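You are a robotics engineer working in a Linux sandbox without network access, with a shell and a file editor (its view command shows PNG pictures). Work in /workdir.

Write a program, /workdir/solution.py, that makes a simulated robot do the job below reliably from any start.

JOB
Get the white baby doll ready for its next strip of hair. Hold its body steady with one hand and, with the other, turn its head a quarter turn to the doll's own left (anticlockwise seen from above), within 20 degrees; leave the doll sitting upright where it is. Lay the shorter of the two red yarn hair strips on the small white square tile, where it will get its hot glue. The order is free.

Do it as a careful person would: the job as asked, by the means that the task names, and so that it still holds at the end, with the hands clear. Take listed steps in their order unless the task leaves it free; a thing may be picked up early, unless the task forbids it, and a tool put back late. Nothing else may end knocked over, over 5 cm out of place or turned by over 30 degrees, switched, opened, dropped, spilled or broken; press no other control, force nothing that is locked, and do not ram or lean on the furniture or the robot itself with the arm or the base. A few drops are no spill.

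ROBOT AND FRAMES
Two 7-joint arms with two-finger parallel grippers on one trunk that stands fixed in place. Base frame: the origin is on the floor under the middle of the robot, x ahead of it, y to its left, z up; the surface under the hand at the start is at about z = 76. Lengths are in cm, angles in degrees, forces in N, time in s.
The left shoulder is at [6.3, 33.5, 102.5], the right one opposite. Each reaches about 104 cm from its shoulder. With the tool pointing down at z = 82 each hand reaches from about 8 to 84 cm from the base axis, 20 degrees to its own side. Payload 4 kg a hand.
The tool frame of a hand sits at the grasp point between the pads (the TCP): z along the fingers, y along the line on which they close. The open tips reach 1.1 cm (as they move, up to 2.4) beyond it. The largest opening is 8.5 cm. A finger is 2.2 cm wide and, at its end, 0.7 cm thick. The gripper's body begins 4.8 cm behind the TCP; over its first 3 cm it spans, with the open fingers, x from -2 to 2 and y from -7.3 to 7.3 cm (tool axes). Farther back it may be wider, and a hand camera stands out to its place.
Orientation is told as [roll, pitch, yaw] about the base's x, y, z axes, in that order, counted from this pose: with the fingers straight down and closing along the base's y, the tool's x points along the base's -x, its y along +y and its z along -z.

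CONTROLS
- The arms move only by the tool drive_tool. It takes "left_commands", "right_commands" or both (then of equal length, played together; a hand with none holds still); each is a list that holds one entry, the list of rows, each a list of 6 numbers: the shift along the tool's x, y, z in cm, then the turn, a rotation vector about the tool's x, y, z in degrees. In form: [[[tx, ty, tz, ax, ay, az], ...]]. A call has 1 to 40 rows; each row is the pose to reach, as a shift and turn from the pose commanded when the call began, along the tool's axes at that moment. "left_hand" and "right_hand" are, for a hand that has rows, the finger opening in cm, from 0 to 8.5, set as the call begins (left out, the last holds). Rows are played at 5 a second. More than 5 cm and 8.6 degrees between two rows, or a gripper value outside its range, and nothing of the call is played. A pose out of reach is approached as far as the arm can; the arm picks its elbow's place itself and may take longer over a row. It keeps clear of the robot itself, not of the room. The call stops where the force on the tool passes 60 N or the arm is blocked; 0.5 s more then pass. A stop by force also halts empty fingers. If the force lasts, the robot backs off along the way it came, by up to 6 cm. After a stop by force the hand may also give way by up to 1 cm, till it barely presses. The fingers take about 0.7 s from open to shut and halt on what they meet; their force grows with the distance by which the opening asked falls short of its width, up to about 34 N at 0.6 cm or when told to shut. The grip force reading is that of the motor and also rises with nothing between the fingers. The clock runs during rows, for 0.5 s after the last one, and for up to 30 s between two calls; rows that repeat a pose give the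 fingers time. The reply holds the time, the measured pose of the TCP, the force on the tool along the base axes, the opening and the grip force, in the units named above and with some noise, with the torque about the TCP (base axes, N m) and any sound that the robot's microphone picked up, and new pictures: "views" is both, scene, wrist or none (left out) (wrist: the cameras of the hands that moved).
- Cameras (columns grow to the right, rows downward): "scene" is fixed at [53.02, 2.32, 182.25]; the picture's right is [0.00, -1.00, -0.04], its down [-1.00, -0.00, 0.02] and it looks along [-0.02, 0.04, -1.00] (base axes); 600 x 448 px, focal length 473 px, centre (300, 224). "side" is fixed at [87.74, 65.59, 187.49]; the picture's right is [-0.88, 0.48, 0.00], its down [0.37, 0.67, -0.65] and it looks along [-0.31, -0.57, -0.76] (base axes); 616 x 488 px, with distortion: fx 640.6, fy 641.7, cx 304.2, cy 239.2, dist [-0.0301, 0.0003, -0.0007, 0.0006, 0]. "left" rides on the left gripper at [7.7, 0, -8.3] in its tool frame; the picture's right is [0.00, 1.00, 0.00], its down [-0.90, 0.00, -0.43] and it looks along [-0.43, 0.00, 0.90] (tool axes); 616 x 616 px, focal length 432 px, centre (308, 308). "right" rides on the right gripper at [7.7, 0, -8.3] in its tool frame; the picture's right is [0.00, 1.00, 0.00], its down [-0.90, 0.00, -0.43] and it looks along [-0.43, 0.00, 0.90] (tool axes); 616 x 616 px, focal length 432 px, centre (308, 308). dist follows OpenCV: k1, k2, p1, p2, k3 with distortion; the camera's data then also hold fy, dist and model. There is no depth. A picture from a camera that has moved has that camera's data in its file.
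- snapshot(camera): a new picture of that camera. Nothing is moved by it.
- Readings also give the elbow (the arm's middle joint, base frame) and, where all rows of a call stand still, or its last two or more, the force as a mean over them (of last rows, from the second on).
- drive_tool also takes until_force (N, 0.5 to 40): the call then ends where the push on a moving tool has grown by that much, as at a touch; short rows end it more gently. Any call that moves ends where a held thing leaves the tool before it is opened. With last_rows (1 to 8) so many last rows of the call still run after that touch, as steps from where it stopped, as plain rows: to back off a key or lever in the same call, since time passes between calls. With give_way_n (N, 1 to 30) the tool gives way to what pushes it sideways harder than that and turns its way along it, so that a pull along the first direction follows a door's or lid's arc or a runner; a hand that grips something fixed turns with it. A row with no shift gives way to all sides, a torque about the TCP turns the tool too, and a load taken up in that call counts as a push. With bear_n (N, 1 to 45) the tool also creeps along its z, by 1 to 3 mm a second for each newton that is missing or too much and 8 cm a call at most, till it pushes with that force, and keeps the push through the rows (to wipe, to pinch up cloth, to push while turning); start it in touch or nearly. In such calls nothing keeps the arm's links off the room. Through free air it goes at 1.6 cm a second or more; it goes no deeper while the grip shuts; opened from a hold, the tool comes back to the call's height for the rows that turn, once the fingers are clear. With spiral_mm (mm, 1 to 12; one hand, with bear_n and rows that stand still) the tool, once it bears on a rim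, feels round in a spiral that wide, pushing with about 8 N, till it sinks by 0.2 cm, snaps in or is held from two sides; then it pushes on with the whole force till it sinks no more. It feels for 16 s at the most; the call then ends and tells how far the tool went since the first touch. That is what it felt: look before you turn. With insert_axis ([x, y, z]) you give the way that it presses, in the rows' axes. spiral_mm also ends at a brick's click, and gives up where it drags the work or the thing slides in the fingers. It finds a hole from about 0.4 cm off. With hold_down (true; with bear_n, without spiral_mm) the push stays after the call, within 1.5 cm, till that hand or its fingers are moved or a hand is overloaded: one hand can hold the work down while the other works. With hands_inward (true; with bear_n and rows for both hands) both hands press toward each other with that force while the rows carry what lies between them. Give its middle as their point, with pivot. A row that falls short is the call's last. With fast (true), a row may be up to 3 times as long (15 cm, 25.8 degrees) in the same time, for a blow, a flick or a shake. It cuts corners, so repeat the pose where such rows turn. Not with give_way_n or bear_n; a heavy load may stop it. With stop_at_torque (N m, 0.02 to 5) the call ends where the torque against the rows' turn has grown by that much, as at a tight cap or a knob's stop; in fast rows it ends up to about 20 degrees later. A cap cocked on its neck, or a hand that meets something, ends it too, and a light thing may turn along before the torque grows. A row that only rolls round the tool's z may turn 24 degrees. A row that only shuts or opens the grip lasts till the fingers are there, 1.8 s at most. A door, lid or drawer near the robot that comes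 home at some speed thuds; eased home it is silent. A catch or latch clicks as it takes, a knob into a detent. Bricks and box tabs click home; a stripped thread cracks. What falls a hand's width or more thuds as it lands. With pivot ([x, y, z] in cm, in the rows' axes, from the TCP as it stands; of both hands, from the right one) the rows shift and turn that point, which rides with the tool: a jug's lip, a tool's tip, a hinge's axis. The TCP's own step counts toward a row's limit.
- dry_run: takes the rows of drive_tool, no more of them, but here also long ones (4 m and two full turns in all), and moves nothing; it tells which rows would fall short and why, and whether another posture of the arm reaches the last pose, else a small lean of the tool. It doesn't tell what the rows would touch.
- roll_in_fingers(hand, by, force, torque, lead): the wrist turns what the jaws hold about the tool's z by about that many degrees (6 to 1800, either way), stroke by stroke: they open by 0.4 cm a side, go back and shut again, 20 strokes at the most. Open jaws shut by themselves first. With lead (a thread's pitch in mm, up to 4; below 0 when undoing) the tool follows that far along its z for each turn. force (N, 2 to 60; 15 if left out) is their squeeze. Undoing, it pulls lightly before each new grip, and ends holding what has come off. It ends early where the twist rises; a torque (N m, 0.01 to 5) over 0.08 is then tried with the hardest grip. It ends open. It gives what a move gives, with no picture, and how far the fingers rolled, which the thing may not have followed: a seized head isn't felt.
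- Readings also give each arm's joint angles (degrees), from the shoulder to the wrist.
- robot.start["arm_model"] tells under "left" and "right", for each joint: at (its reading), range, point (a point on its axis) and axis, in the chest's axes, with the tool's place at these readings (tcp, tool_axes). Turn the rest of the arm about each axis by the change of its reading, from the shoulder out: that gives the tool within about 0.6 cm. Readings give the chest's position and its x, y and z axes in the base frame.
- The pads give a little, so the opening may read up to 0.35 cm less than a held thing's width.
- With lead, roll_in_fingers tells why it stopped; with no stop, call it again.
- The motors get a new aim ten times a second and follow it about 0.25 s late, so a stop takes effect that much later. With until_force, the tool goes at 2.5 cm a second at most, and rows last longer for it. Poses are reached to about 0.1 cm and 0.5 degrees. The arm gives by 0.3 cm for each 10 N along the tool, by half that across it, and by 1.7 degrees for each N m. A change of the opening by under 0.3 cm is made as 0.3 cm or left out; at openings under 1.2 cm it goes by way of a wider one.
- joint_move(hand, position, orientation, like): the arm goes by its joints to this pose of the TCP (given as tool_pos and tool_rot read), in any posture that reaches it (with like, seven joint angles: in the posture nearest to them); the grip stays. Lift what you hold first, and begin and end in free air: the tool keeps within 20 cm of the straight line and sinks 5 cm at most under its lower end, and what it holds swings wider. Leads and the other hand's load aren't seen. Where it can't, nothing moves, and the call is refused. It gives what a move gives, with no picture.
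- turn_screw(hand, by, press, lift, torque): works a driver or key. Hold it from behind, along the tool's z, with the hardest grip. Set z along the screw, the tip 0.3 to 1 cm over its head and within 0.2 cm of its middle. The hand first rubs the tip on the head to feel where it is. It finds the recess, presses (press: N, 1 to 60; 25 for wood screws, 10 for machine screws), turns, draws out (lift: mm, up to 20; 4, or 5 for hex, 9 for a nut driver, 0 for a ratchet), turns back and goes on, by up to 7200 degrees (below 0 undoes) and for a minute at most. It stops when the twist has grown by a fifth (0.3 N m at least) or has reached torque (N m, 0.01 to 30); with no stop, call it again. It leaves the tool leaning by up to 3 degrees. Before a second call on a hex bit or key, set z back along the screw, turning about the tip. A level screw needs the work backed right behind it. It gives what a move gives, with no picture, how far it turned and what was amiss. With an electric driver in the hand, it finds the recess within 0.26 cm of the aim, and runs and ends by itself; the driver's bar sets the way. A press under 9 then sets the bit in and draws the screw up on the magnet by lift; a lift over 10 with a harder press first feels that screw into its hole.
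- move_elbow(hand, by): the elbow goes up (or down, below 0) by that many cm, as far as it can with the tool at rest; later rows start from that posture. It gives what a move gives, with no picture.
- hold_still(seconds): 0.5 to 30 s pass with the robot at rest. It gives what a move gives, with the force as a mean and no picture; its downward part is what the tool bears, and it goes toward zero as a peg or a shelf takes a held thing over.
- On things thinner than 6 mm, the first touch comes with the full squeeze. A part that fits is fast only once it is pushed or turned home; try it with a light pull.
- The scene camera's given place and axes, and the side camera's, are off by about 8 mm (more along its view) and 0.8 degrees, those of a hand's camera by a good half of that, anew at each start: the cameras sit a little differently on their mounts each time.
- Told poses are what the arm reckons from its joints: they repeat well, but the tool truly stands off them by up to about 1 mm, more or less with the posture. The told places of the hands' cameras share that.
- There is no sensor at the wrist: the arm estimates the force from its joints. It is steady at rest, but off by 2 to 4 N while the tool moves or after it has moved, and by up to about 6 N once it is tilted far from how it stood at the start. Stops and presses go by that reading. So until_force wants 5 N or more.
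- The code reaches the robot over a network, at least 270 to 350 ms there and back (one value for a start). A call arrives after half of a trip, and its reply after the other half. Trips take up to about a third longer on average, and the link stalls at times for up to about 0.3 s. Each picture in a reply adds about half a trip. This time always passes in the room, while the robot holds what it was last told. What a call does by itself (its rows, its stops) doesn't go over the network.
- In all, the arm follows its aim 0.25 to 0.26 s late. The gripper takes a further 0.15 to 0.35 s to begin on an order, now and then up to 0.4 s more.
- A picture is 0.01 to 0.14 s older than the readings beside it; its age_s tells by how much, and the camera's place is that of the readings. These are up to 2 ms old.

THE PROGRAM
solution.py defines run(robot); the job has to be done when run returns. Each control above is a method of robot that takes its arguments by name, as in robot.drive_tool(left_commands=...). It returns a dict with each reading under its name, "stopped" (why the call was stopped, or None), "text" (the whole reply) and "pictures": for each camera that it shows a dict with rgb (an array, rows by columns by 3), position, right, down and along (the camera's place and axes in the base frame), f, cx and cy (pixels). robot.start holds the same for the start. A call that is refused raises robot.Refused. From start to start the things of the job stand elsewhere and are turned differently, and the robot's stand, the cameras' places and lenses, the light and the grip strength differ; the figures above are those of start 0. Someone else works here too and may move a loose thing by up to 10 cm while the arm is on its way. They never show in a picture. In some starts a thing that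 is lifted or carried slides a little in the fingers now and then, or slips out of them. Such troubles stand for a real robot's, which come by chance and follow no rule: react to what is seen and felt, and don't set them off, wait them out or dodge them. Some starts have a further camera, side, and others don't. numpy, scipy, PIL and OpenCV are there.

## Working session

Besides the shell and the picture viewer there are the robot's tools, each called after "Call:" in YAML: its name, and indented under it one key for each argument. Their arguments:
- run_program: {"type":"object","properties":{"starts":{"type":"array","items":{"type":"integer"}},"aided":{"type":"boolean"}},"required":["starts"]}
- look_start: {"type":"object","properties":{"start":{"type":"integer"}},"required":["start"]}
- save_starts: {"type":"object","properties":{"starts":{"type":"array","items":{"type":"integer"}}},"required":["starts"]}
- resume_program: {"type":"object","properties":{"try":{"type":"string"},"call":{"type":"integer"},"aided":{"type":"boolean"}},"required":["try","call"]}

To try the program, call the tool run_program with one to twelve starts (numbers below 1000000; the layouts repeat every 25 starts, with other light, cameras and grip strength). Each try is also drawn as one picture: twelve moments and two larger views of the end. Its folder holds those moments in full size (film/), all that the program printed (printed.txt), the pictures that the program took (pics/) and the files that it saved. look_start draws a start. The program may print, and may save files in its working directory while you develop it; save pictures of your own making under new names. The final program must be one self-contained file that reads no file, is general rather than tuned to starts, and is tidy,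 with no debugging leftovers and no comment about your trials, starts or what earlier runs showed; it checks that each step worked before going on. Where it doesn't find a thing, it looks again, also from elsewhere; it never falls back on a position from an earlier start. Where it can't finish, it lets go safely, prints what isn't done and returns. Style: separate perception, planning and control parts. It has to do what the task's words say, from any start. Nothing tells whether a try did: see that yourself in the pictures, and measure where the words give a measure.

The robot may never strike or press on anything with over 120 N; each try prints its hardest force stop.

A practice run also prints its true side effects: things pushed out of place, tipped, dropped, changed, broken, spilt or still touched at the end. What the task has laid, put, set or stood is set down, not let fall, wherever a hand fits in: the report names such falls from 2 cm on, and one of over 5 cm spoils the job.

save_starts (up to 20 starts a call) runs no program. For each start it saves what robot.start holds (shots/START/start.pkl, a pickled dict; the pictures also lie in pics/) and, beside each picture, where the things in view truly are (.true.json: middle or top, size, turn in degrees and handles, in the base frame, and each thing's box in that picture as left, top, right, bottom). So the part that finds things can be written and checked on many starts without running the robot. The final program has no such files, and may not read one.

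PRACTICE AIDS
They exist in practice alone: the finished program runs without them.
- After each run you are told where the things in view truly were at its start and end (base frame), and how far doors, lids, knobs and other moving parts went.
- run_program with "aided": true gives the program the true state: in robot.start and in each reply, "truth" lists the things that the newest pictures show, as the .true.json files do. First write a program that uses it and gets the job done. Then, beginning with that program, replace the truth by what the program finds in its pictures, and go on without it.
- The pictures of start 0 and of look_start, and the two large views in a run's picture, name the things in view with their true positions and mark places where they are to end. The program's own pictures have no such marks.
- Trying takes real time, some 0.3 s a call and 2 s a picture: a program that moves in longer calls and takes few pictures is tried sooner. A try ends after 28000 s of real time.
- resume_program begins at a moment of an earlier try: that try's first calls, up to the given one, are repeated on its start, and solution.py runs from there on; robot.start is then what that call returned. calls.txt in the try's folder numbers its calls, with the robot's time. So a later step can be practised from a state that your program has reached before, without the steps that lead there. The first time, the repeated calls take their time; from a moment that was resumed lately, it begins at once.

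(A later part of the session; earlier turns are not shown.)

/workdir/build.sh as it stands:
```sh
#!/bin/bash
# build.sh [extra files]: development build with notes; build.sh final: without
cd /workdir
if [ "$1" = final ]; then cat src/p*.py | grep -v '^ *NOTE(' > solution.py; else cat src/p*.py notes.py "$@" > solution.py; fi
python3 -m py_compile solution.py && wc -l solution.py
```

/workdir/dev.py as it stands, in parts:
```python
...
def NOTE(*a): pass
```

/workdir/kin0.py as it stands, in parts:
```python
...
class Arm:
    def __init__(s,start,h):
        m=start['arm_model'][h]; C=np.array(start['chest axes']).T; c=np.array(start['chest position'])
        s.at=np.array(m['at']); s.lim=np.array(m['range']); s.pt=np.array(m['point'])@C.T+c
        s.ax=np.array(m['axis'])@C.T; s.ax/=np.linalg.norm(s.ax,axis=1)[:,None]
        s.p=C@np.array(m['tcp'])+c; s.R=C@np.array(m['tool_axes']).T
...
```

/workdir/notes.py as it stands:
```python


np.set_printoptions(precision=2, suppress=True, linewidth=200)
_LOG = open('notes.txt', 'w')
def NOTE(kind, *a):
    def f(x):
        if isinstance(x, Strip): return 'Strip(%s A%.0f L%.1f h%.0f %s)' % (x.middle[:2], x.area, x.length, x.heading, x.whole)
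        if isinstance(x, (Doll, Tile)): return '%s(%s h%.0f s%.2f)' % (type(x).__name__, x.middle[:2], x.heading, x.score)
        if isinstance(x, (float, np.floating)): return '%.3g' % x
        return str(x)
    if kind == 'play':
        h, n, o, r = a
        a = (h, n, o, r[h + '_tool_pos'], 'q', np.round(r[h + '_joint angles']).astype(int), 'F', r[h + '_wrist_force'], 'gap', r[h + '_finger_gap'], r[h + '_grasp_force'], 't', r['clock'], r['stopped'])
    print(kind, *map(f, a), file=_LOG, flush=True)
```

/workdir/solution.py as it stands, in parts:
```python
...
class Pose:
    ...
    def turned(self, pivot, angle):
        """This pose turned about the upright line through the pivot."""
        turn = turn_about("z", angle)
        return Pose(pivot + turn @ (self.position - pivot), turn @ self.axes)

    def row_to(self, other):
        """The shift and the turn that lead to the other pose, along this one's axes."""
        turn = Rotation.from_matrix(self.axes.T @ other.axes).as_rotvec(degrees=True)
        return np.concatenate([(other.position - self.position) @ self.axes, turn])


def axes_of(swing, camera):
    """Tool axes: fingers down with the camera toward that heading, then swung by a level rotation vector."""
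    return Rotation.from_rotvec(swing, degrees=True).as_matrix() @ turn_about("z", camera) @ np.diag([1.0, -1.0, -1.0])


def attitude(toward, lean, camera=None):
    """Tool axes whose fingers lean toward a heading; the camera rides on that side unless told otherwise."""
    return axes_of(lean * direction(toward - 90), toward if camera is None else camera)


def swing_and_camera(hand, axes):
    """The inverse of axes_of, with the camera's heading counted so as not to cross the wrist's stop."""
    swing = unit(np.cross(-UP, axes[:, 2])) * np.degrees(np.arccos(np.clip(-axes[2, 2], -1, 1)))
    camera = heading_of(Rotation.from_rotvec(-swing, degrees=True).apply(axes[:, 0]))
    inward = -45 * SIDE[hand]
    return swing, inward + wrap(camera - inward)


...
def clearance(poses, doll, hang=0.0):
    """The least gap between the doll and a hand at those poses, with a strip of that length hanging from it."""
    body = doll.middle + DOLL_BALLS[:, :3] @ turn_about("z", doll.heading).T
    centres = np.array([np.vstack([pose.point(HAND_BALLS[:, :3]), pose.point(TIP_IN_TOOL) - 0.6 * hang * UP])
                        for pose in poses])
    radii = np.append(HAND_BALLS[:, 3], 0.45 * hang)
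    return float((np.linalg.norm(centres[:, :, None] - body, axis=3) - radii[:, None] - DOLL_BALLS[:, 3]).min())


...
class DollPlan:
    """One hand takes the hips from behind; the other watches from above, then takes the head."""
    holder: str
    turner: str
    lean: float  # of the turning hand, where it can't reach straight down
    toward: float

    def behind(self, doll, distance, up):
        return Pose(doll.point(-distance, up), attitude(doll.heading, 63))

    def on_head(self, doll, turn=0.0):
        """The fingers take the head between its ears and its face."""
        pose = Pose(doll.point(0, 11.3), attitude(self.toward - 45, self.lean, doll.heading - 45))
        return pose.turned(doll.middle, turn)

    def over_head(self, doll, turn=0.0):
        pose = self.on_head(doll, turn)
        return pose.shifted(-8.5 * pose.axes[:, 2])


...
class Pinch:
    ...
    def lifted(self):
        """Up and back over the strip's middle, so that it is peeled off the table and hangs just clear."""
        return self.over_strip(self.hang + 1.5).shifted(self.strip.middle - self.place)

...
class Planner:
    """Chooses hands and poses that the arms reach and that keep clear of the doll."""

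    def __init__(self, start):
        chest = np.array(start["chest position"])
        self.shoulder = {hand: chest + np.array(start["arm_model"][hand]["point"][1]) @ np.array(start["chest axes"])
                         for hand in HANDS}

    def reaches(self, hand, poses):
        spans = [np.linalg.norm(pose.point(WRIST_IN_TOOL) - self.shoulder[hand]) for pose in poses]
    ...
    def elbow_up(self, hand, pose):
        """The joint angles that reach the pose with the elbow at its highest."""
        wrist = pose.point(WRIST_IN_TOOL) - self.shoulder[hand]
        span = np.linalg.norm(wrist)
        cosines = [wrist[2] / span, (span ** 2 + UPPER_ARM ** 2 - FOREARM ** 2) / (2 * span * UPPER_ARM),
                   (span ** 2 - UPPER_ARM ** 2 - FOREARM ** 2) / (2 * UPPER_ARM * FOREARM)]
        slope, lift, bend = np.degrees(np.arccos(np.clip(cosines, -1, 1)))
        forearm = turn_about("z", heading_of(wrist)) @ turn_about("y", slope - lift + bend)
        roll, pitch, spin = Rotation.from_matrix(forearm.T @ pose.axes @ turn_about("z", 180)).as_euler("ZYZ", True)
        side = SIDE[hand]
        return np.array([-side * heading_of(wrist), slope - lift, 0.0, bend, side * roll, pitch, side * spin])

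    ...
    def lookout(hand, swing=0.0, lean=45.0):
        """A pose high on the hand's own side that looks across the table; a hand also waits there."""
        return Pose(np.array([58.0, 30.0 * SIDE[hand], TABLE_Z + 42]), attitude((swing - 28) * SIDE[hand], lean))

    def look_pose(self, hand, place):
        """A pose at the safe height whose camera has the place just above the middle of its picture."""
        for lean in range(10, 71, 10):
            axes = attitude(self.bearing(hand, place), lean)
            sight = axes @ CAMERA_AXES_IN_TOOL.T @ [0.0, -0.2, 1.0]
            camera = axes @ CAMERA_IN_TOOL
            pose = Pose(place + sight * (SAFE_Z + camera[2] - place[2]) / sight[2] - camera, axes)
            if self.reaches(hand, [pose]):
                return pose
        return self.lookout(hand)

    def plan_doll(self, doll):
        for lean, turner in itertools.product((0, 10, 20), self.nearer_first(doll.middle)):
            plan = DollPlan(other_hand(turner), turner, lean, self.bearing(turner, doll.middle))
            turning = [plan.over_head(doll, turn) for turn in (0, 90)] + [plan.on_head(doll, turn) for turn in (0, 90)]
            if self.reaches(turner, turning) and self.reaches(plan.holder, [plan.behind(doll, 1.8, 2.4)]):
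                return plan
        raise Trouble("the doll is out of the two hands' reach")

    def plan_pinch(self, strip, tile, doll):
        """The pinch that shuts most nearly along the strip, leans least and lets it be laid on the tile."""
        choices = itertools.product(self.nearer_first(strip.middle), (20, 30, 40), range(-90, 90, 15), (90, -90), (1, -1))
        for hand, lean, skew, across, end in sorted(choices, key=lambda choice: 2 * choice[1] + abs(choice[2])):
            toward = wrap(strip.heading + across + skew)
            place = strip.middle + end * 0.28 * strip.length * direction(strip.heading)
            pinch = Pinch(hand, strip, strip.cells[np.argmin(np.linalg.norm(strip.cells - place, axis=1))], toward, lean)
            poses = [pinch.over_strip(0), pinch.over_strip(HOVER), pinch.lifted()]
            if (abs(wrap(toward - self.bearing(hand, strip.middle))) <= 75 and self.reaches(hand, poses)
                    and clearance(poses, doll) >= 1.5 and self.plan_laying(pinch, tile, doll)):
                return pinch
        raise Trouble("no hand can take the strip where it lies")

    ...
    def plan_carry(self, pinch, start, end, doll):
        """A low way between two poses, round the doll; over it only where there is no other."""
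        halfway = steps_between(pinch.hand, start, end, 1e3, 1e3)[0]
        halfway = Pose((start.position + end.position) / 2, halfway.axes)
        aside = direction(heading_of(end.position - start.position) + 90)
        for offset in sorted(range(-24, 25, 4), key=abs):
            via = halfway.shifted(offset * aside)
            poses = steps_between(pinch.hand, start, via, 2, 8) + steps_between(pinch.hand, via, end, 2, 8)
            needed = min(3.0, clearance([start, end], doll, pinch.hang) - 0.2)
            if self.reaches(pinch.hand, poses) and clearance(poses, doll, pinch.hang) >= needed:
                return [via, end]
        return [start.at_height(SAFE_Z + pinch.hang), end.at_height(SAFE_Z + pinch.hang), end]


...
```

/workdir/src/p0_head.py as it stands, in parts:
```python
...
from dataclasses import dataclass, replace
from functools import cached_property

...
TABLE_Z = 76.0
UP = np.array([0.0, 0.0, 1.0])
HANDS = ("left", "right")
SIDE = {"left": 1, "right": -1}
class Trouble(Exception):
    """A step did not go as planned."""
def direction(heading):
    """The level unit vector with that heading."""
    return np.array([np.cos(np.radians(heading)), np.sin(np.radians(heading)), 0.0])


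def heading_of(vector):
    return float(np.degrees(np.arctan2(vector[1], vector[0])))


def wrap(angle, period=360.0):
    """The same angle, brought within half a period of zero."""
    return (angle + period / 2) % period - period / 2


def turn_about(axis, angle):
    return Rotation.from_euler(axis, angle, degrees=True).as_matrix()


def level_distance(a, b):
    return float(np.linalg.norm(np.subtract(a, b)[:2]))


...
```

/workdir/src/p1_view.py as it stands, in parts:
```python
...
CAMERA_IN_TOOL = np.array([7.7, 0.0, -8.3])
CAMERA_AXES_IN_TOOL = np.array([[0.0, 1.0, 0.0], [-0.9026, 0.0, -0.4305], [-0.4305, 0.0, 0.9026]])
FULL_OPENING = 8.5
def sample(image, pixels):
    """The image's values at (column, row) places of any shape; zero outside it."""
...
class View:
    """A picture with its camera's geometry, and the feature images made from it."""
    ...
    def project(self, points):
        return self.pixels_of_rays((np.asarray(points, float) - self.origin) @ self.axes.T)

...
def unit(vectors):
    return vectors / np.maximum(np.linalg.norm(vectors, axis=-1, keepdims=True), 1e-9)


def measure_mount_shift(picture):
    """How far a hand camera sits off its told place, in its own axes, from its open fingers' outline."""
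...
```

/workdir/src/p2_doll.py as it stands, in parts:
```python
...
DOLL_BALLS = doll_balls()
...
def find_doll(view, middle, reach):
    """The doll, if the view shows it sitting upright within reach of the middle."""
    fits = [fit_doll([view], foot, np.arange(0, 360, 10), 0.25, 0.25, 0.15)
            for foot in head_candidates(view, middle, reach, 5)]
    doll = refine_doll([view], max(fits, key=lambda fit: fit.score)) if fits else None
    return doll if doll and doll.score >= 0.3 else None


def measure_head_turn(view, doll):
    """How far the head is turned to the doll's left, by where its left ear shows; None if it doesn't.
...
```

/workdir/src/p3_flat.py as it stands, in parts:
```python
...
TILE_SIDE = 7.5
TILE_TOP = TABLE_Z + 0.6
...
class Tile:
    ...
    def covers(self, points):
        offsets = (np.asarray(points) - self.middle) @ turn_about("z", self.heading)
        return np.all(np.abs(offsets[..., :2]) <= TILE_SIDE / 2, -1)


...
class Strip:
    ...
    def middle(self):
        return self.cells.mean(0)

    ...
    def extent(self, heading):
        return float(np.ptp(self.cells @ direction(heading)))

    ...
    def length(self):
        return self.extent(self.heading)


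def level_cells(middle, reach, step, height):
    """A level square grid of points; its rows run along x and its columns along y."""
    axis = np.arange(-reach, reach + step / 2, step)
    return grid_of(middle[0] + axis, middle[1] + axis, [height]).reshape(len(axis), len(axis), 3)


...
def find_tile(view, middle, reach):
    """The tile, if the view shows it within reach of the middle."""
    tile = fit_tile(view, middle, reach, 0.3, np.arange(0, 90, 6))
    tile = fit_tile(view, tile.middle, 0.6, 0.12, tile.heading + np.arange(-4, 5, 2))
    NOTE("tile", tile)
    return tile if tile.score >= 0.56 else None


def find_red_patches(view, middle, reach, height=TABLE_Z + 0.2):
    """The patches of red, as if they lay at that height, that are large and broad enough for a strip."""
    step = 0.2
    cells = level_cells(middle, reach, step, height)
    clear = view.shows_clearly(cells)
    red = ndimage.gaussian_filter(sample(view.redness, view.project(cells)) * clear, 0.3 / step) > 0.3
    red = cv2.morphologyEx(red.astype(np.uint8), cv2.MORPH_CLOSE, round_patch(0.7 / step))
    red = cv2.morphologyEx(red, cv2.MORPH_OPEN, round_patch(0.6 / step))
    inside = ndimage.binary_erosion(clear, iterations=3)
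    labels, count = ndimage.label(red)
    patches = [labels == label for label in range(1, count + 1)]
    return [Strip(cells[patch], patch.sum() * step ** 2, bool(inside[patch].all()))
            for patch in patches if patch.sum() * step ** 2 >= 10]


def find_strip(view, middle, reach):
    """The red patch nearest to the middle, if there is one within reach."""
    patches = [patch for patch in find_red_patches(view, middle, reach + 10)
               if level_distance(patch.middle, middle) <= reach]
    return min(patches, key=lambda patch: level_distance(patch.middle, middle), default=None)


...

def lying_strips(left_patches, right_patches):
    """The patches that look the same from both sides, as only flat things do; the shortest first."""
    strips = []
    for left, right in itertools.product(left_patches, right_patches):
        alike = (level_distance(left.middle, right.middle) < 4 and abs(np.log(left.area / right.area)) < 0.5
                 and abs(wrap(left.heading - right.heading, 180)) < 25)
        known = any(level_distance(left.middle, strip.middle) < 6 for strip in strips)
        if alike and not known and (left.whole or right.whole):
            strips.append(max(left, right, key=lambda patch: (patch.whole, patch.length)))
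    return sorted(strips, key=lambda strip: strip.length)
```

View /workdir/v/a.png

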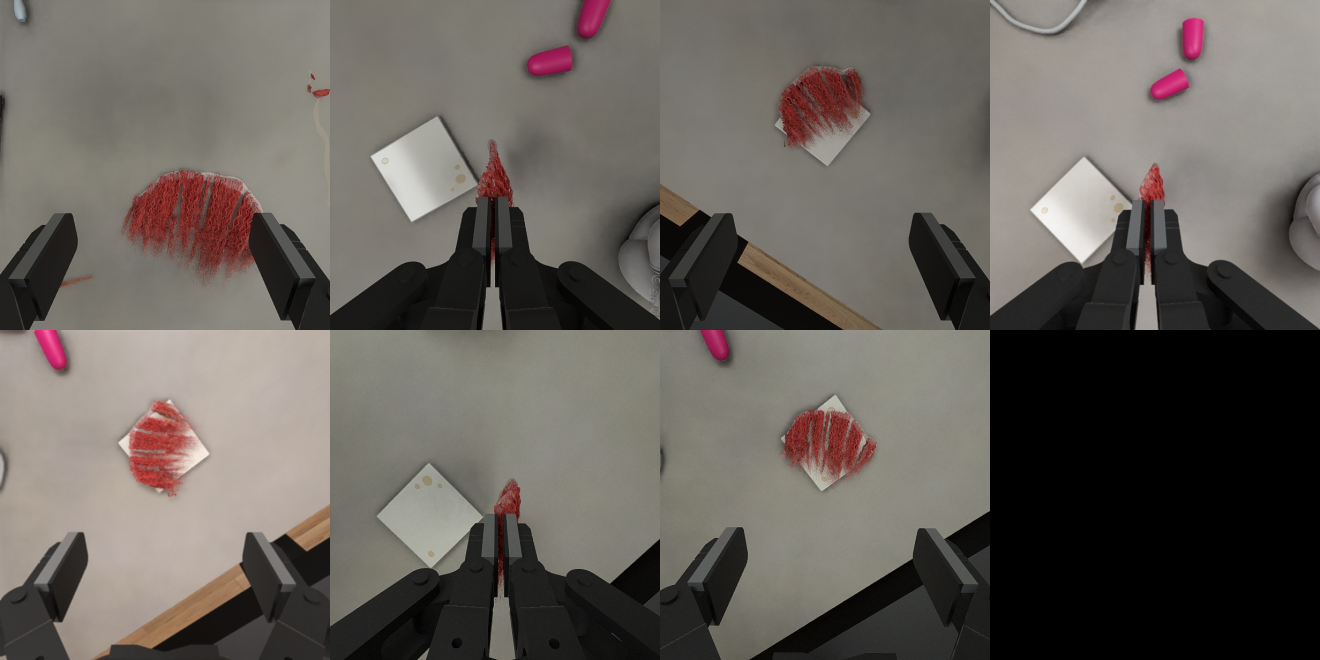

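```bash
cd /workdir; cat > src/p4_plan.py <<'E'


# =============================================================================
# Planning
# =============================================================================

SAFE_Z = TABLE_Z + 17.0  # a hand at this height passes over the doll
HIGH_Z = TABLE_Z + 28.0  # from this height on an arm may swing by its joints
HOVER = 4.0  # how high over the strip the last look at it is taken
UPPER_ARM, FOREARM = 42.1, 31.4
ARM_SPAN = (28.0, 72.0)  # how near to and how far from its shoulder a wrist gets
WRIST_IN_TOOL = np.array([0.0, 0.0, -31.0])
TIP_IN_TOOL = np.array([-1.1, 0.0, 2.3])  # the lowest corner of a leaning hand's shut fingers

# The hand's shape as balls: (x, y, z, radius) in its tool frame.
HAND_BALLS = np.array([(0, 0, 0.5, 2.0), (0, 0, -3.5, 3.5), (0, 2, -6.5, 3.3), (0, -2, -6.5, 3.3),
                       (-2, 0, -10, 4.5), (8.4, 0, -10, 3.8), (0, 0, -16, 5.0), (0, 0, -24, 5.0)])


@dataclass(frozen=True)
class Pose:
    position: np.ndarray
    axes: np.ndarray  # the tool's x, y and z as columns

    def point(self, in_tool):
        return self.position + np.asarray(in_tool) @ self.axes.T

    def shifted(self, shift):
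        return Pose(self.position + shift, self.axes)

    def drawn_back(self, distance):
        return self.shifted(-distance * self.axes[:, 2])

    def at_height(self, z):
        return self.shifted((z - self.position[2]) * UP)

    def turned(self, pivot, angle):
        """This pose turned about the upright line through the pivot."""
        turn = turn_about("z", angle)
        return Pose(pivot + turn @ (self.position - pivot), turn @ self.axes)

    def row_to(self, other):
        """The shift and the turn that lead to the other pose, along this one's axes."""
        turn = Rotation.from_matrix(self.axes.T @ other.axes).as_rotvec(degrees=True)
        return np.concatenate([(other.position - self.position) @ self.axes, turn])


def axes_of(swing, camera):
    """Tool axes: fingers down with the camera toward that heading, then swung by a level rotation vector."""
    upright = turn_about("z", camera) @ np.diag([1.0, -1.0, -1.0])
    return Rotation.from_rotvec(swing, degrees=True).as_matrix() @ upright


def attitude(toward, lean, camera=None):
    """Tool axes whose fingers lean toward a heading; the camera rides on that side unless told otherwise."""
    return axes_of(lean * direction(toward - 90), toward if camera is None else camera)


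def swing_and_camera(hand, axes):
    """The inverse of axes_of, with the camera's heading counted so as not to cross the wrist's stop."""
    swing = unit(np.cross(-UP, axes[:, 2])) * np.degrees(np.arccos(np.clip(-axes[2, 2], -1, 1)))
    camera = heading_of(Rotation.from_rotvec(-swing, degrees=True).apply(axes[:, 0]))
    inward = -45 * SIDE[hand]
    return swing, inward + wrap(camera - inward)


def pose_between(hand, start, end, share):
    (swing, camera), (end_swing, end_camera) = (swing_and_camera(hand, pose.axes) for pose in (start, end))
    return Pose(start.position + share * (end.position - start.position),
                axes_of(swing + share * (end_swing - swing), camera + share * (end_camera - camera)))


def steps_along(hand, poses, step, turn):
    """Poses no more than a step and a turn apart, on straight lines from the first pose (left out) on."""
    steps = []
    for start, end in zip(poses, poses[1:]):
        (swing, camera), (end_swing, end_camera) = (swing_and_camera(hand, pose.axes) for pose in (start, end))
        angle = np.linalg.norm(end_swing - swing) + abs(end_camera - camera)
        count = int(np.ceil(max(np.linalg.norm(end.position - start.position) / step, angle / turn, 1)))
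        steps += [pose_between(hand, start, end, (index + 1) / count) for index in range(count)]
    return steps


def other_hand(hand):
    return HANDS[1 - HANDS.index(hand)]


def clearance(poses, doll, hang=0.0):
    """The least gap between the doll and a hand at those poses, with a strip of that length hanging from it."""
    if doll is None:
        return np.inf
    body = doll.middle + DOLL_BALLS[:, :3] @ turn_about("z", doll.heading).T
    centres = np.array([np.vstack([pose.point(HAND_BALLS[:, :3]), pose.point(TIP_IN_TOOL) - 0.6 * hang * UP])
                        for pose in poses])
    radii = np.append(HAND_BALLS[:, 3], 0.45 * hang)
    return float((np.linalg.norm(centres[:, :, None] - body, axis=3) - radii[:, None] - DOLL_BALLS[:, 3]).min())


@dataclass(frozen=True)
class DollPlan:
    """One hand takes the hips from behind; the other watches from above, then takes the head."""
    holder: str
    turner: str
    lean: float  # of the turning hand, where it can't reach straight down
    toward: float  # the heading of that lean halfway through the turn

    @staticmethod
    def behind(doll, distance, height):
        return Pose(doll.point(-distance, height), attitude(doll.heading, 63))

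    def on_hips(self, doll):
        return self.behind(doll, 1.8, 2.4)

    def off_hips(self, doll):
        return self.behind(doll, 8.0, 4.5)

    def on_head(self, doll, turn):
        """The fingers take the head aslant, where they miss its ears and its nose."""
        pose = Pose(doll.point(0, 11.3), attitude(self.toward - 45, self.lean, doll.heading - 45))
        return pose.turned(doll.middle, turn)

    def over_head(self, doll, turn):
        return self.on_head(doll, turn).drawn_back(8.5)


@dataclass(frozen=True)
class Pinch:
    """A pinch near one end of the strip, from which it hangs straight and can be trailed out flat again."""
    hand: str
    strip: Strip
    toward: float  # the heading of the hand's lean
    lean: float
    end: int  # 1 for the end on the left of that heading, -1 for the other

    @cached_property
    def along(self):
        """The line on which the fingers shut, pointing to the pinched end."""
        return self.end * direction(self.toward + 90)

    @cached_property
    def place(self):
        aim = self.strip.middle + 0.28 * self.strip.extent(self.toward + 90) * self.along
        return self.strip.cells[np.argmin(np.linalg.norm(self.strip.cells - aim, axis=1))]

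    @cached_property
    def hang(self):
        """How far the strip will hang down from the fingers."""
        return float(np.linalg.norm(self.strip.cells - self.place, axis=1).max())

    def pose(self, tip, turn=0.0):
        axes = attitude(self.toward + turn, self.lean)
        return Pose(tip - axes @ TIP_IN_TOOL, axes)

    def over_strip(self, height):
        return self.pose(self.place + (TABLE_Z + height - self.place[2]) * UP)

    def lifted(self):
        """Up and back over the strip's middle, so that it is peeled off the table and hangs just clear."""
        return self.over_strip(self.hang + 1.5).shifted(self.strip.middle - self.place)

    def laying(self, tile, turn):
        """The way over the tile: the free end lands first and the rest is drawn out behind the fingers."""
        rotation = turn_about("z", turn)
        last = tile.middle + rotation @ (self.place - self.strip.middle)
        way = [(1.15, self.hang + 1.0), (1.1, 0.85 * self.hang), (0.6, 0.5 * self.hang), (0.2, 1.0), (0.0, 0.5)]
        return [self.pose(last - back * self.hang * rotation @ self.along + up * UP, turn) for back, up in way]


class Planner:
    """Chooses hands and poses that the arms reach and that keep clear of the doll."""

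    def __init__(self, start):
        chest, axes = np.array(start["chest position"]), np.array(start["chest axes"])
        self.shoulder = {hand: chest + np.array(start["arm_model"][hand]["point"][1]) @ axes for hand in HANDS}

    def reaches(self, hand, poses):
        spans = [np.linalg.norm(pose.point(WRIST_IN_TOOL) - self.shoulder[hand]) for pose in poses]
        return ARM_SPAN[0] <= min(spans) and max(spans) <= ARM_SPAN[1]

    def bearing(self, hand, place):
        return heading_of(place - self.shoulder[hand])

    def nearer_first(self, place):
        return sorted(HANDS, key=lambda hand: level_distance(place, self.shoulder[hand]))

    def elbow_up(self, hand, pose):
        """The joint angles that reach the pose with the elbow at its highest."""
        wrist = pose.point(WRIST_IN_TOOL) - self.shoulder[hand]
        span = np.linalg.norm(wrist)
        cosines = [wrist[2] / span, (span ** 2 + UPPER_ARM ** 2 - FOREARM ** 2) / (2 * span * UPPER_ARM),
                   (span ** 2 - UPPER_ARM ** 2 - FOREARM ** 2) / (2 * UPPER_ARM * FOREARM)]
        slope, lift, bend = np.degrees(np.arccos(np.clip(cosines, -1, 1)))
        forearm = turn_about("z", heading_of(wrist)) @ turn_about("y", slope - lift + bend)
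        at_wrist = Rotation.from_matrix(forearm.T @ pose.axes @ turn_about("z", 180))
        roll, pitch, spin = at_wrist.as_euler("ZYZ", degrees=True)
        side = SIDE[hand]
        return np.array([-side * heading_of(wrist), slope - lift, 0.0, bend, side * roll, pitch, side * spin])

    @staticmethod
    def lookout(hand, swing=0.0, lean=45.0):
        """A pose high on the hand's own side that looks across the table; a hand also waits there."""
        return Pose(np.array([58.0, 30.0 * SIDE[hand], TABLE_Z + 42]), attitude((swing - 28) * SIDE[hand], lean))

    def look_pose(self, hand, place):
        """A pose at the safe height whose camera has the place just above the middle of its picture."""
        for lean in range(10, 71, 10):
            axes = attitude(self.bearing(hand, place), lean)
            sight = axes @ CAMERA_AXES_IN_TOOL.T @ [0.0, -0.2, 1.0]
            camera = axes @ CAMERA_IN_TOOL
            pose = Pose(place + sight * (SAFE_Z + camera[2] - place[2]) / sight[2] - camera, axes)
            if self.reaches(hand, [pose]):
                return pose
        return self.lookout(hand)

    def plan_doll(self, doll):
        for lean, turner in itertools.product((0, 10, 20), self.nearer_first(doll.middle)):
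            plan = DollPlan(other_hand(turner), turner, lean, self.bearing(turner, doll.middle))
            turning = [pose(doll, turn) for pose in (plan.over_head, plan.on_head) for turn in (0, 90)]
            if self.reaches(turner, turning) and self.reaches(plan.holder, [plan.on_hips(doll)]):
                return plan
        raise Trouble("the doll is out of the two hands' reach")

    def plan_pinch(self, strip, tile, doll, first_end):
        """The pinch that leans least, shuts most nearly along the strip and lets it be laid on the tile."""
        choices = itertools.product((20, 30, 40), range(-180, 180, 15), self.nearer_first(strip.middle),
                                    (first_end, -first_end))
        for lean, angle, hand, end in sorted(choices, key=lambda choice: 2 * choice[0] + abs(abs(choice[1]) - 90)):
            pinch = Pinch(hand, strip, wrap(strip.heading + angle), lean, end)
            poses = [pinch.over_strip(0), pinch.over_strip(HOVER), pinch.lifted()]
            if (abs(wrap(pinch.toward - self.bearing(hand, strip.middle))) <= 75 and self.reaches(hand, poses)
                    and clearance(poses, doll) >= 1.5 and self.plan_laying(pinch, tile, doll)):
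                return pinch
        raise Trouble("no hand can take the strip where it lies")

    def plan_laying(self, pinch, tile, doll):
        """The way that lays the strip along a diagonal of the tile, else along an edge; None if there is none."""
        def twist(turn):
            return abs(wrap(pinch.toward + turn - self.bearing(pinch.hand, tile.middle)))

        for line in (tile.heading + 45, tile.heading):
            for turn in sorted(wrap(line - pinch.strip.heading + np.arange(0, 360, 90)), key=twist):
                way = pinch.laying(tile, turn)
                if (twist(turn) <= 100 and self.reaches(pinch.hand, way) and clearance(way, doll) >= 1.5
                        and clearance(way[:1], doll, pinch.hang) >= 0.5):
                    return way
        return None

    def plan_carry(self, pinch, start, end, doll):
        """A low way between two poses, round the doll; over it only where there is no other."""
        aside = direction(heading_of(end.position - start.position) + 90)
        needed = min(3.0, clearance([start, end], doll, pinch.hang) - 0.2)
        for offset in sorted(range(-24, 25, 4), key=abs):
            via = pose_between(pinch.hand, start, end, 0.5).shifted(offset * aside)
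            poses = steps_along(pinch.hand, [start, via, end], 2.0, 8.0)
            if self.reaches(pinch.hand, poses) and clearance(poses, doll, pinch.hang) >= needed:
                return [via, end]
        return [start.at_height(SAFE_Z + pinch.hang), end.at_height(SAFE_Z + pinch.hang), end]
E
cat > src/p5_control.py <<'E'


# =============================================================================
# Control
# =============================================================================

FINGERS_DOWN = np.diag([-1.0, 1.0, -1.0])  # the tool axes from which the robot counts its angles
ROWS_PER_CALL = 40
PINCH_OPENING = 2.2


class Rig:
    """The robot's hands and cameras, in terms of poses and views."""

    def __init__(self, robot, planner):
        self.robot = robot
        self.planner = planner
        self.readings = dict(robot.start)
        pictures = robot.start["pictures"]
        self.mount_shift = {hand: measure_mount_shift(pictures[hand]) for hand in HANDS}
        self.start_views = [View(picture, self.mount_shift.get(camera)) for camera, picture in pictures.items()]
        self.fixed_cameras = [camera for camera in pictures if camera not in HANDS]

    def call(self, control, **arguments):
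        try:
            self.readings.update(control(**arguments))
        except self.robot.Refused as refusal:
            raise Trouble(f"the robot refused a call ({refusal})") from refusal

    def look(self, camera):
        self.call(self.robot.snapshot, camera=camera)
        return View(self.readings["pictures"][camera], self.mount_shift.get(camera))

    def pose(self, hand):
        turn = Rotation.from_euler("xyz", self.readings[f"{hand}_tool_rot"], degrees=True).as_matrix()
        return Pose(np.array(self.readings[f"{hand}_tool_pos"], float), turn @ FINGERS_DOWN)

    def gap(self, hand):
        return self.readings[f"{hand}_finger_gap"]

    def is_at(self, hand, pose):
        error = self.pose(hand).row_to(pose)
        return np.linalg.norm(error[:3]) < 1.2 and np.linalg.norm(error[3:]) < 4

    # --- Moving ---

    def play(self, hand, rows, opening=None, **options):
        """One call of drive_tool; gives the reason if it was stopped."""
        options[f"{hand}_commands"] = [np.asarray(rows, float).tolist()]
        if opening is not None:
            options[f"{hand}_hand"] = opening
        self.call(self.robot.drive_tool, **options)
        NOTE("play", hand, len(rows), opening, self.readings)
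        return self.readings["stopped"]

    def move(self, hand, *poses, step=4.0, turn=8.0, **options):
        """Go through the poses in straight lines."""
        steps = steps_along(hand, [self.pose(hand), *poses], step, turn)
        for first in range(0, len(steps), ROWS_PER_CALL):
            part = steps[first:first + ROWS_PER_CALL]
            stopped = self.play(hand, [self.pose(hand).row_to(pose) for pose in part], **options)
            if stopped or not self.is_at(hand, part[-1]):
                raise Trouble(f"the {hand} hand did not get where it was going ({stopped or 'it fell short'})")

    def rise(self, hand):
        """Draw a low hand back along its fingers, then up to the safe height."""
        if self.pose(hand).position[2] < SAFE_Z - 0.5:
            back = self.pose(hand).drawn_back(7)
            self.move(hand, back, back.at_height(max(SAFE_Z, back.position[2])), step=2.5)

    def travel(self, hand, pose):
        """Take an empty hand to a pose at or above the safe height."""
        if not self.is_at(hand, pose):
            self.rise(hand)
            self.move(hand, pose)

    def travel_high(self, hand, pose):
        """Take an empty hand to a high pose, and its arm to the posture with the elbow up."""
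        try:
            self.travel(hand, pose)
        except Trouble:
            if self.pose(hand).position[2] < HIGH_Z - 5:
                raise
        posture = self.planner.elbow_up(hand, pose)
        if self.is_at(hand, pose) and np.abs(self.readings[f"{hand}_joint angles"] - posture).max() < 25:
            return
        angles = Rotation.from_matrix(pose.axes @ FINGERS_DOWN).as_euler("xyz", degrees=True)
        try:
            self.call(self.robot.joint_move, hand=hand, position=pose.position.tolist(),
                      orientation=angles.tolist(), like=posture.tolist())
            NOTE("play", hand, "joints", posture.round(), self.readings)
        except Trouble:
            if not self.is_at(hand, pose):
                raise

    def lower_to_touch(self, hand, depth):
        """Go down slowly till the fingers touch, by that depth at most; tells whether they did."""
        down = -UP @ self.pose(hand).axes
        drops = np.linspace(0, depth, min(int(depth / 0.2) + 2, ROWS_PER_CALL))[1:]
        return self.play(hand, [[*(down * drop), 0, 0, 0] for drop in drops], until_force=6) is not None

    # --- Gripping ---

    def set_fingers(self, hand, opening, **options):
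        self.play(hand, np.zeros((8, 6)), opening, **options)

    def open_fingers(self, hand):
        if self.gap(hand) < FULL_OPENING - 0.3:
            self.set_fingers(hand, FULL_OPENING)

    def grasp(self, hand, width):
        """Shut gently on a thing of about that width, and check that it is between the fingers."""
        self.set_fingers(hand, width + 1.1)
        self.set_fingers(hand, 0.0)
        self.check_grasp(hand, width)

    def check_grasp(self, hand, width):
        if abs(self.gap(hand) - width) > 0.6:
            raise Trouble(f"the {hand} hand's fingers stand at {self.gap(hand):.1f} cm instead of {width} cm")

    def holds_yarn(self, hand):
        return 0.06 < self.gap(hand) < 1.0

    def release_yarn(self, hand):
        """Set down any yarn in the fingers, let it go and take the hand up."""
        height = self.pose(hand).point(TIP_IN_TOOL)[2] - TILE_TOP
        if self.holds_yarn(hand) and height > 1.0:
            self.lower_to_touch(hand, height - 0.5)
        if self.gap(hand) < FULL_OPENING - 0.3:
            self.set_fingers(hand, max(PINCH_OPENING + 0.3, self.gap(hand) + 0.3))
        self.rise(hand)
        self.open_fingers(hand)
E
cat > src/p6_job.py <<'E'


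# =============================================================================
# The job
# =============================================================================

WORK_MIDDLE = np.array([62.0, 0.0, TABLE_Z])
WORK_REACH = 45.0
NEARBY = 14.0  # how far around its last place a thing is sought first
LOOKOUTS = ((0, 45), (-60, 35), (20, 52), (-20, 15))  # swing and lean of each
HIP_WIDTH = 5.4
HEAD_WIDTH = 5.6
QUARTER_TURN = 90.0
TRIES = 6


class Scout:
    """Moves the hands' cameras about to find things, and keeps where each was last seen."""

    def __init__(self, rig, planner):
        self.rig = rig
        self.planner = planner
        self.doll = self.best_find(find_doll, rig.start_views)
        self.tile = self.best_find(find_tile, rig.start_views)
        self.strip = None
        self.length_limit = np.inf  # between the lengths of the two strips

    @staticmethod
    def best_find(find, views):
        finds = [find(view, WORK_MIDDLE, WORK_REACH) for view in views]
        return max(filter(None, finds), key=lambda found: found.score, default=None)

    def park(self, *hands):
        for hand in hands:
            self.rig.travel_high(hand, self.planner.lookout(hand))

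    def lookout_views(self, hands):
        """A view for each of the hands, from one lookout after another."""
        for swing, lean in LOOKOUTS:
            for hand in hands:
                self.rig.travel_high(hand, self.planner.lookout(hand, swing, lean))
            yield [self.rig.look(hand) for hand in hands]

    def search(self, find, name, hands=HANDS):
        for views in self.lookout_views(hands):
            found = self.best_find(find, views + [self.rig.look(camera) for camera in self.rig.fixed_cameras])
            if found:
                return found
        raise Trouble(f"the {name} is nowhere to be seen")

    def search_shorter_strip(self):
        patches = {hand: [] for hand in HANDS}
        for views in self.lookout_views(HANDS):
            for hand, view in zip(HANDS, views):
                patches[hand] += find_red_patches(view, WORK_MIDDLE + [15, 0, 0], WORK_REACH + 10)
            strips = lying_strips(patches["left"], patches["right"])
            NOTE("strips", *strips)
            if len(strips) >= 2:
                self.length_limit = (strips[0].length + strips[1].length) / 2
                return strips[0]
        raise Trouble("the two strips are not both to be seen")

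    def look_closely(self, thing, find, search):
        """Find a thing anew from right above it, following it or searching for it if it has moved."""
        for _ in range(TRIES):
            thing = thing or search()
            hand = self.planner.nearer_first(thing.middle)[0]
            self.park(other_hand(hand))
            self.rig.travel(hand, self.planner.look_pose(hand, thing.middle))
            view = self.rig.look(hand)
            seen = find(view, thing.middle, NEARBY)
            NOTE("close", seen)
            if seen and level_distance(seen.middle, thing.middle) < 4:
                return seen, view
            thing = seen
        raise Trouble("what was seen from afar is not there from close by")

    def locate_doll(self):
        self.doll, _ = self.look_closely(self.doll, find_doll, partial(self.search, find_doll, "doll"))

    def locate_tile(self):
        self.tile, _ = self.look_closely(self.tile, find_tile, partial(self.search, find_tile, "tile"))

    def locate_strip(self):
        """Also looks for the tile in the same view, where the strip may hide it."""
        def find(view, middle, reach):
            return find_strip(view, middle, reach, self.length_limit)

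        self.strip, view = self.look_closely(self.strip, find, self.search_shorter_strip)
        if self.tile and level_distance(self.strip.middle, self.tile.middle) < TILE_SIDE:
            self.tile = find_tile(view, self.tile.middle, NEARBY) or self.tile

    def confirm_doll(self, camera):
        """Check that the doll still sits upright where the hands take it to be."""
        seen, expected = find_doll(self.rig.look(camera), self.doll.middle, NEARBY), self.doll
        NOTE("doll", seen)
        if seen is None:
            raise Trouble("the doll is not seen sitting upright")
        self.doll = seen
        if level_distance(seen.middle, expected.middle) > 1.0 or abs(wrap(seen.heading - expected.heading)) > 15:
            raise Trouble("the doll has moved")


class HeadTurning:
    name = "turning the doll's head"

    def __init__(self, rig, planner, scout):
        self.rig, self.planner, self.scout = rig, planner, scout
        self.turn = 0.0  # of the head so far

    def attempt(self):
        self.scout.locate_doll()
        plan = self.planner.plan_doll(self.scout.doll)
        self.scout.park(plan.turner)
        try:
            self.hold_body(plan)
            self.turn_head(plan)
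            self.let_go_and_check(plan)
        finally:
            for hand in (plan.turner, plan.holder):
                self.rig.open_fingers(hand)
                self.rig.rise(hand)

    def hold_body(self, plan):
        rig, scout = self.rig, self.scout
        rig.travel_high(plan.holder, plan.behind(scout.doll, 12, HIGH_Z - TABLE_Z))
        rig.travel(plan.turner, plan.over_head(scout.doll, self.turn))
        scout.confirm_doll(plan.turner)
        rig.move(plan.holder, plan.behind(scout.doll, 11, 10), plan.off_hips(scout.doll), step=2.5)
        scout.confirm_doll(plan.turner)
        rig.move(plan.holder, plan.on_hips(scout.doll), step=0.5, until_force=12)
        scout.confirm_doll(plan.turner)
        rig.grasp(plan.holder, HIP_WIDTH)
        scout.confirm_doll(plan.turner)

    def turn_head(self, plan):
        rig, doll = self.rig, self.scout.doll
        rig.move(plan.turner, plan.on_head(doll, self.turn), step=0.8)
        rig.grasp(plan.turner, HEAD_WIDTH)
        start = rig.pose(plan.turner)
        missing = QUARTER_TURN - self.turn
        angles = np.linspace(0, missing, int(abs(missing) / 4) + 2)[1:]
        stopped = rig.play(plan.turner, [start.row_to(start.turned(doll.middle, angle)) for angle in angles])
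        self.turn += Rotation.from_matrix(rig.pose(plan.turner).axes @ start.axes.T).as_rotvec(degrees=True)[2]
        rig.check_grasp(plan.turner, HEAD_WIDTH)
        rig.check_grasp(plan.holder, HIP_WIDTH)
        if stopped or abs(self.turn - QUARTER_TURN) > 8:
            raise Trouble("the hand did not get all the way round")

    def let_go_and_check(self, plan):
        """See that the doll sits by itself, and how far its ear has come round."""
        rig, scout = self.rig, self.scout
        rig.open_fingers(plan.turner)
        rig.move(plan.turner, plan.over_head(scout.doll, self.turn), step=1.5)
        rig.open_fingers(plan.holder)
        for swing in (0, -25, 25):
            rig.move(plan.holder, plan.off_hips(scout.doll).turned(scout.doll.middle, swing), step=1.5)
            scout.confirm_doll(plan.turner)
            seen = measure_head_turn(rig.look(plan.holder), scout.doll)
            NOTE("head turn", seen, self.turn)
            if seen is not None:
                self.turn = seen
                break
        else:
            print("The doll's ear is not to be seen, so the head's turn is known from the wrist alone.")
        if abs(self.turn - QUARTER_TURN) > 12:
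            raise Trouble(f"the head stands at {self.turn:.0f} degrees")


class StripLaying:
    name = "laying the shorter strip on the tile"

    def __init__(self, rig, planner, scout):
        self.rig, self.planner, self.scout = rig, planner, scout
        self.open_area = 0.0  # that the strip covers when it lies open
        self.end = 1  # by which to take it next
        self.layings = 0

    def attempt(self):
        scout = self.scout
        if self.layings == 0:
            scout.locate_tile()
        scout.locate_strip()
        self.open_area = max(self.open_area, scout.strip.area)
        pinch = self.planner.plan_pinch(scout.strip, scout.tile, scout.doll, self.end)
        NOTE("pinch", pinch.hand, pinch.place, pinch.toward, pinch.lean, pinch.end, pinch.hang)
        scout.park(other_hand(pinch.hand))
        try:
            self.pick(pinch)
            self.rig.move(pinch.hand, *self.carry(pinch), step=0.8)
            self.layings += 1
        finally:
            scout.strip = scout.strip.moved_to(self.rig.pose(pinch.hand).point(TIP_IN_TOOL))
            self.rig.release_yarn(pinch.hand)
        self.check()

    def pick(self, pinch):
        rig, hand = self.rig, pinch.hand
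        hover = pinch.over_strip(HOVER)
        rig.travel(hand, hover.drawn_back(8).at_height(SAFE_Z))
        rig.move(hand, hover.drawn_back(5), hover, step=2.5)
        if not lies_as_before(rig.look(hand), pinch.strip):
            raise Trouble("the strip has moved")
        self.end = -self.end
        rig.set_fingers(hand, PINCH_OPENING)
        rig.move(hand, pinch.over_strip(2.0), step=1.0)
        if not rig.lower_to_touch(hand, 3.0):
            raise Trouble("the fingers did not get down to the strip")
        rig.set_fingers(hand, 0.0, bear_n=8)
        if rig.holds_yarn(hand):
            rig.move(hand, pinch.lifted(), step=1.0, opening=0.0)
        if not rig.holds_yarn(hand):
            raise Trouble("the fingers have not got the strip")

    def carry(self, pinch):
        """Bring the strip to where its laying begins, see that the tile is there, and give the rest of the way."""
        rig, scout, hand = self.rig, self.scout, pinch.hand
        for _ in range(TRIES):
            expected = scout.tile
            way = self.planner.plan_laying(pinch, expected, scout.doll)
            if way is None:
                raise Trouble("this hand can't lay the strip where the tile is")
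            rig.move(hand, *self.planner.plan_carry(pinch, rig.pose(hand), way[0], scout.doll), step=2.0, turn=5.0)
            if not rig.holds_yarn(hand):
                raise Trouble("the strip has slipped from the fingers")
            seen = find_tile(rig.look(hand), expected.middle, NEARBY)
            scout.tile = seen or scout.search(find_tile, "tile", [other_hand(hand)])
            if seen and level_distance(seen.middle, expected.middle) < 0.7:
                return way[1:]
        raise Trouble("the tile does not stay in place")

    def check(self):
        """The strip has to lie about the tile's middle; a folded one is laid anew a few times."""
        self.scout.locate_strip()
        strip, tile = self.scout.strip, self.scout.tile
        NOTE("laid", strip.middle - tile.middle, strip.area / self.open_area, tile.covers(strip.cells).mean())
        if level_distance(strip.middle, tile.middle) > 1.8:
            raise Trouble("the strip lies off the tile's middle")
        if strip.area < 0.75 * self.open_area and self.layings < 4:
            raise Trouble("the strip lies folded")


def succeeds(name, attempt):
    """Try a part of the job, anew after any trouble; tells whether it got done."""
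    for _ in range(TRIES):
        try:
            attempt()
            return True
        except Trouble as trouble:
            print(f"While {name}: {trouble}.")
    print(f"Not done: {name}.")
    return False


def run(robot):
    planner = Planner(robot.start)
    rig = Rig(robot, planner)
    scout = Scout(rig, planner)
    head, strip = HeadTurning(rig, planner, scout), StripLaying(rig, planner, scout)
    outcomes = [succeeds(head.name, head.attempt),
                succeeds(strip.name, strip.attempt),
                succeeds("taking the hands clear", partial(scout.park, *HANDS))]
    if all(outcomes):
        print("Done: the head is turned and the shorter strip lies on the tile.")
E
python3 - <<'E'
s=open('src/p0_head.py').read()
s=s.replace('from functools import cached_property','from functools import cached_property, partial')
open('src/p0_head.py','w').write(s)
s=open('src/p3_flat.py').read()
a=s.index('def find_strip'); b=s.index('def lying_strips')
s=s[:a]+'''def find_strip(view, middle, reach, length_limit):
    """The red patch nearest to the middle that is within reach and short enough, if there is one."""
    patches = [patch for patch in find_red_patches(view, middle, reach + 12)
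               if level_distance(patch.middle, middle) <= reach and patch.length < length_limit]
    return min(patches, key=lambda patch: level_distance(patch.middle, middle), default=None)


def lies_as_before(view, strip):
    """Whether the red that a close view shows around the strip's place is the strip as it was."""
    step = 0.3
    cells = level_cells(strip.middle, 8, step, strip.middle[2]).reshape(-1, 3)
    red = cells[sample(view.redness, view.project(cells)) > 0.5]
    if len(red) * step ** 2 < 0.3 * strip.area:
        return False
    NOTE("as before", len(red) * 0.09, np.mean(KDTree(strip.cells).query(red)[0] < 0.8))
    return np.mean(KDTree(strip.cells).query(red)[0] < 0.8) > 0.85


'''+s[b:]
s=s.replace('''        return self.extent(self.heading)
''','''        return self.extent(self.heading)

    def moved_to(self, place):
        return replace(self, cells=self.cells + (place - self.middle) * [1, 1, 0])
''')
s=s.replace('def find_red_patches(view, middle, reach, height=TABLE_Z + 0.2):','def find_red_patches(view, middle, reach):')
s=s.replace('as if they lay at that height','as if they lay on the table').replace('cells = level_cells(middle, reach, step, height)','cells = level_cells(middle, reach, step, TABLE_Z + 0.3)')
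open('src/p3_flat.py','w').write(s)
E
cat > faults.py <<'E'


# fault injection (development only), chosen by the start's doll place
def _once(cls, name, before, nth=1):
    old = getattr(cls, name); n = [0]
    def new(self, *a, **k):
        n[0] += 1
        if n[0] == nth:
            r = before(self, *a, **k)
            if r is not None: return r
        return old(self, *a, **k)
    setattr(cls, name, new)
def _drop(share):
    def f(self, pinch):
        rig, h = self.rig, pinch.hand
        way = self.planner.plan_laying(pinch, self.scout.tile, self.scout.doll)
        rig.move(h, pose_between(h, rig.pose(h), way[0], share), step=2.0)
        rig.set_fingers(h, 3.0); rig.set_fingers(h, 0.0)
        print('FAULT dropped; empty gap', rig.gap(h))
    return f
def _underturn(self, plan):
    global QUARTER_TURN
    QUARTER_TURN = 65.0; HeadTurning.turn_head(self, plan); QUARTER_TURN = 90.0
    print('FAULT underturn'); return True
def _shift_tile(d):
    def f(self, pinch):
        self.scout.tile = replace(self.scout.tile, middle=self.scout.tile.middle + [*d, 0]); print('FAULT tile')
    return f
def _shift_doll(d):
    def f(self, plan):
        self.scout.doll = replace(self.scout.doll, middle=self.scout.doll.middle + [*d, 0]); print('FAULT doll')
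    return f
E
cat > f1.py <<'E'
_once(StripLaying, 'carry', _drop(0.3))
_once(HeadTurning, 'turn_head', _underturn)
_once(HeadTurning, 'hold_body', _shift_doll((-5, 8)))
E
./build.sh faults.py f1.py
```

```text
1164 solution.py
```

Call:
run_program:
  starts: [103]

```text
start 103: the program ran to its end; ended at 604 s after 301 calls; force stops 0; side effects: none; picture: runs/012_start103/film.png
truly, at the start (base frame, cm): baby doll middle [58.8, -20.0, 79.5], turned -90.0 degrees; doll head middle [59.0, -20.0, 86.0], turned to -0.0 degrees (shut 0.0, open 90.0); yarn hair strip middle [80.3, -6.4, 76.1], its own corners [[79.2, -0.8, 76.1], [77.0, -9.3, 76.1], [83.5, -9.0, 76.1], [84.0, -3.3, 76.1]], 100% lying open; drip tile middle [45.0, -2.0, 76.3], turned -90.0 degrees; silicone finger cap middle [59.8, 0.7, 76.7], turned 161.0 degrees; silicone finger cap middle [65.0, 2.3, 76.7], turned -137.0 degrees; silicone finger cap middle [68.0, 10.1, 76.7], turned -161.0 degrees; doll left arm middle [60.6, -16.5, 80.5], turned to -0.0 degrees (shut 0.0, open 60.0); glue gun trigger middle [71.3, 14.9, 77.7], turned to -0.0 degrees (shut 0.0, open 17.0); glue gun switch middle [72.3, 19.4, 79.5], slid to 0.8 (shut 0.0, open 0.8); loaded glue stick middle [68.3, 23.6, 77.7], slid to 0.0 (shut 0.0, open 11.0); hot glue gun middle [72.9, 14.2, 77.7], turned -30.0 degrees; doll left leg middle [61.9, -17.5, 77.1], turned to -0.0 degrees (shut 0.0, open 80.0); doll right arm middle [60.6, -23.5, 80.5], turned to -0.0 degrees (shut 0.0, open 60.0)
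truly, at the end (base frame, cm): baby doll middle [59.0, -20.3, 79.5], turned -93.0 degrees; doll head middle [59.2, -20.3, 86.0], turned to 90.0 degrees (shut 0.0, open 90.0); yarn hair strip middle [40.7, 2.1, 76.7], its own corners [[40.4, -2.2, 76.4], [43.6, 4.0, 77.4], [39.5, 5.3, 76.2], [37.3, 1.5, 76.1]], 60% lying open; drip tile middle [44.7, -1.4, 76.3], turned -87.0 degrees; doll right arm middle [60.7, -23.8, 80.5], turned to -0.0 degrees (shut 0.0, open 60.0); doll left arm middle [61.1, -16.9, 80.5], turned to -0.0 degrees (shut 0.0, open 60.0); doll right leg middle [62.0, -23.0, 77.1], turned to -0.0 degrees (shut 0.0, open 80.0); loaded glue stick middle [68.3, 23.6, 77.7], slid to 0.0 (shut 0.0, open 11.0); glue gun switch middle [72.3, 19.4, 79.5], slid to 0.8 (shut 0.0, open 0.8); doll left leg middle [62.3, -17.9, 77.1], turned to -0.0 degrees (shut 0.0, open 80.0); moss bag middle [67.9, -41.0, 77.0]; glue gun cord middle [65.4, 42.3, 76.6]; hot glue gun middle [72.9, 14.2, 77.7], turned -30.0 degrees
truly, parts that move: doll head turns from 0 (shut) to 90 (open) degrees: -0 at the start, -0.1 to 90 on the way, 90 at the end; doll left arm turns from 0 (shut) to 60 (open) degrees: -0 at the start, -0 to -0 on the way, -0 at the end; glue gun trigger turns from 0 (shut) to 17 (open) degrees: -0 at the start, -0 to -0 on the way, -0 at the end; glue gun switch slides from 0 (shut) to 8 (open) mm: 8 at the start, 8 to 8 on the way, 8 at the end; loaded glue stick slides from 0 (shut) to 110 (open) mm: 0 at the start, 0 to 0 on the way, 0 at the end; doll left leg turns from 0 (shut) to 80 (open) degrees: -0 at the start, -0 to -0 on the way, -0 at the end; doll right arm turns from 0 (shut) to 60 (open) degrees: -0 at the start, -0 to -0 on the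 way, -0 at the end; doll right leg turns from 0 (shut) to 80 (open) degrees: -0 at the start, -0 to 0.1 on the way, -0 at the end
FAULT doll
While turning the doll's head: the doll has moved.
FAULT underturn
While turning the doll's head: the head stands at 62 degrees.
FAULT dropped; empty gap 0.0
While laying the shorter strip on the tile: the strip has slipped from the fingers.
While laying the shorter strip on the tile: the tile does not stay in place.
While laying the shorter strip on the tile: the tile does not stay in place.
While laying the shorter strip on the tile: the strip lies folded.
While laying the shorter strip on the tile: the tile does not stay in place.
While laying the shorter strip on the tile: the tile does not stay in place.
Not done: laying the shorter strip on the tile.
```

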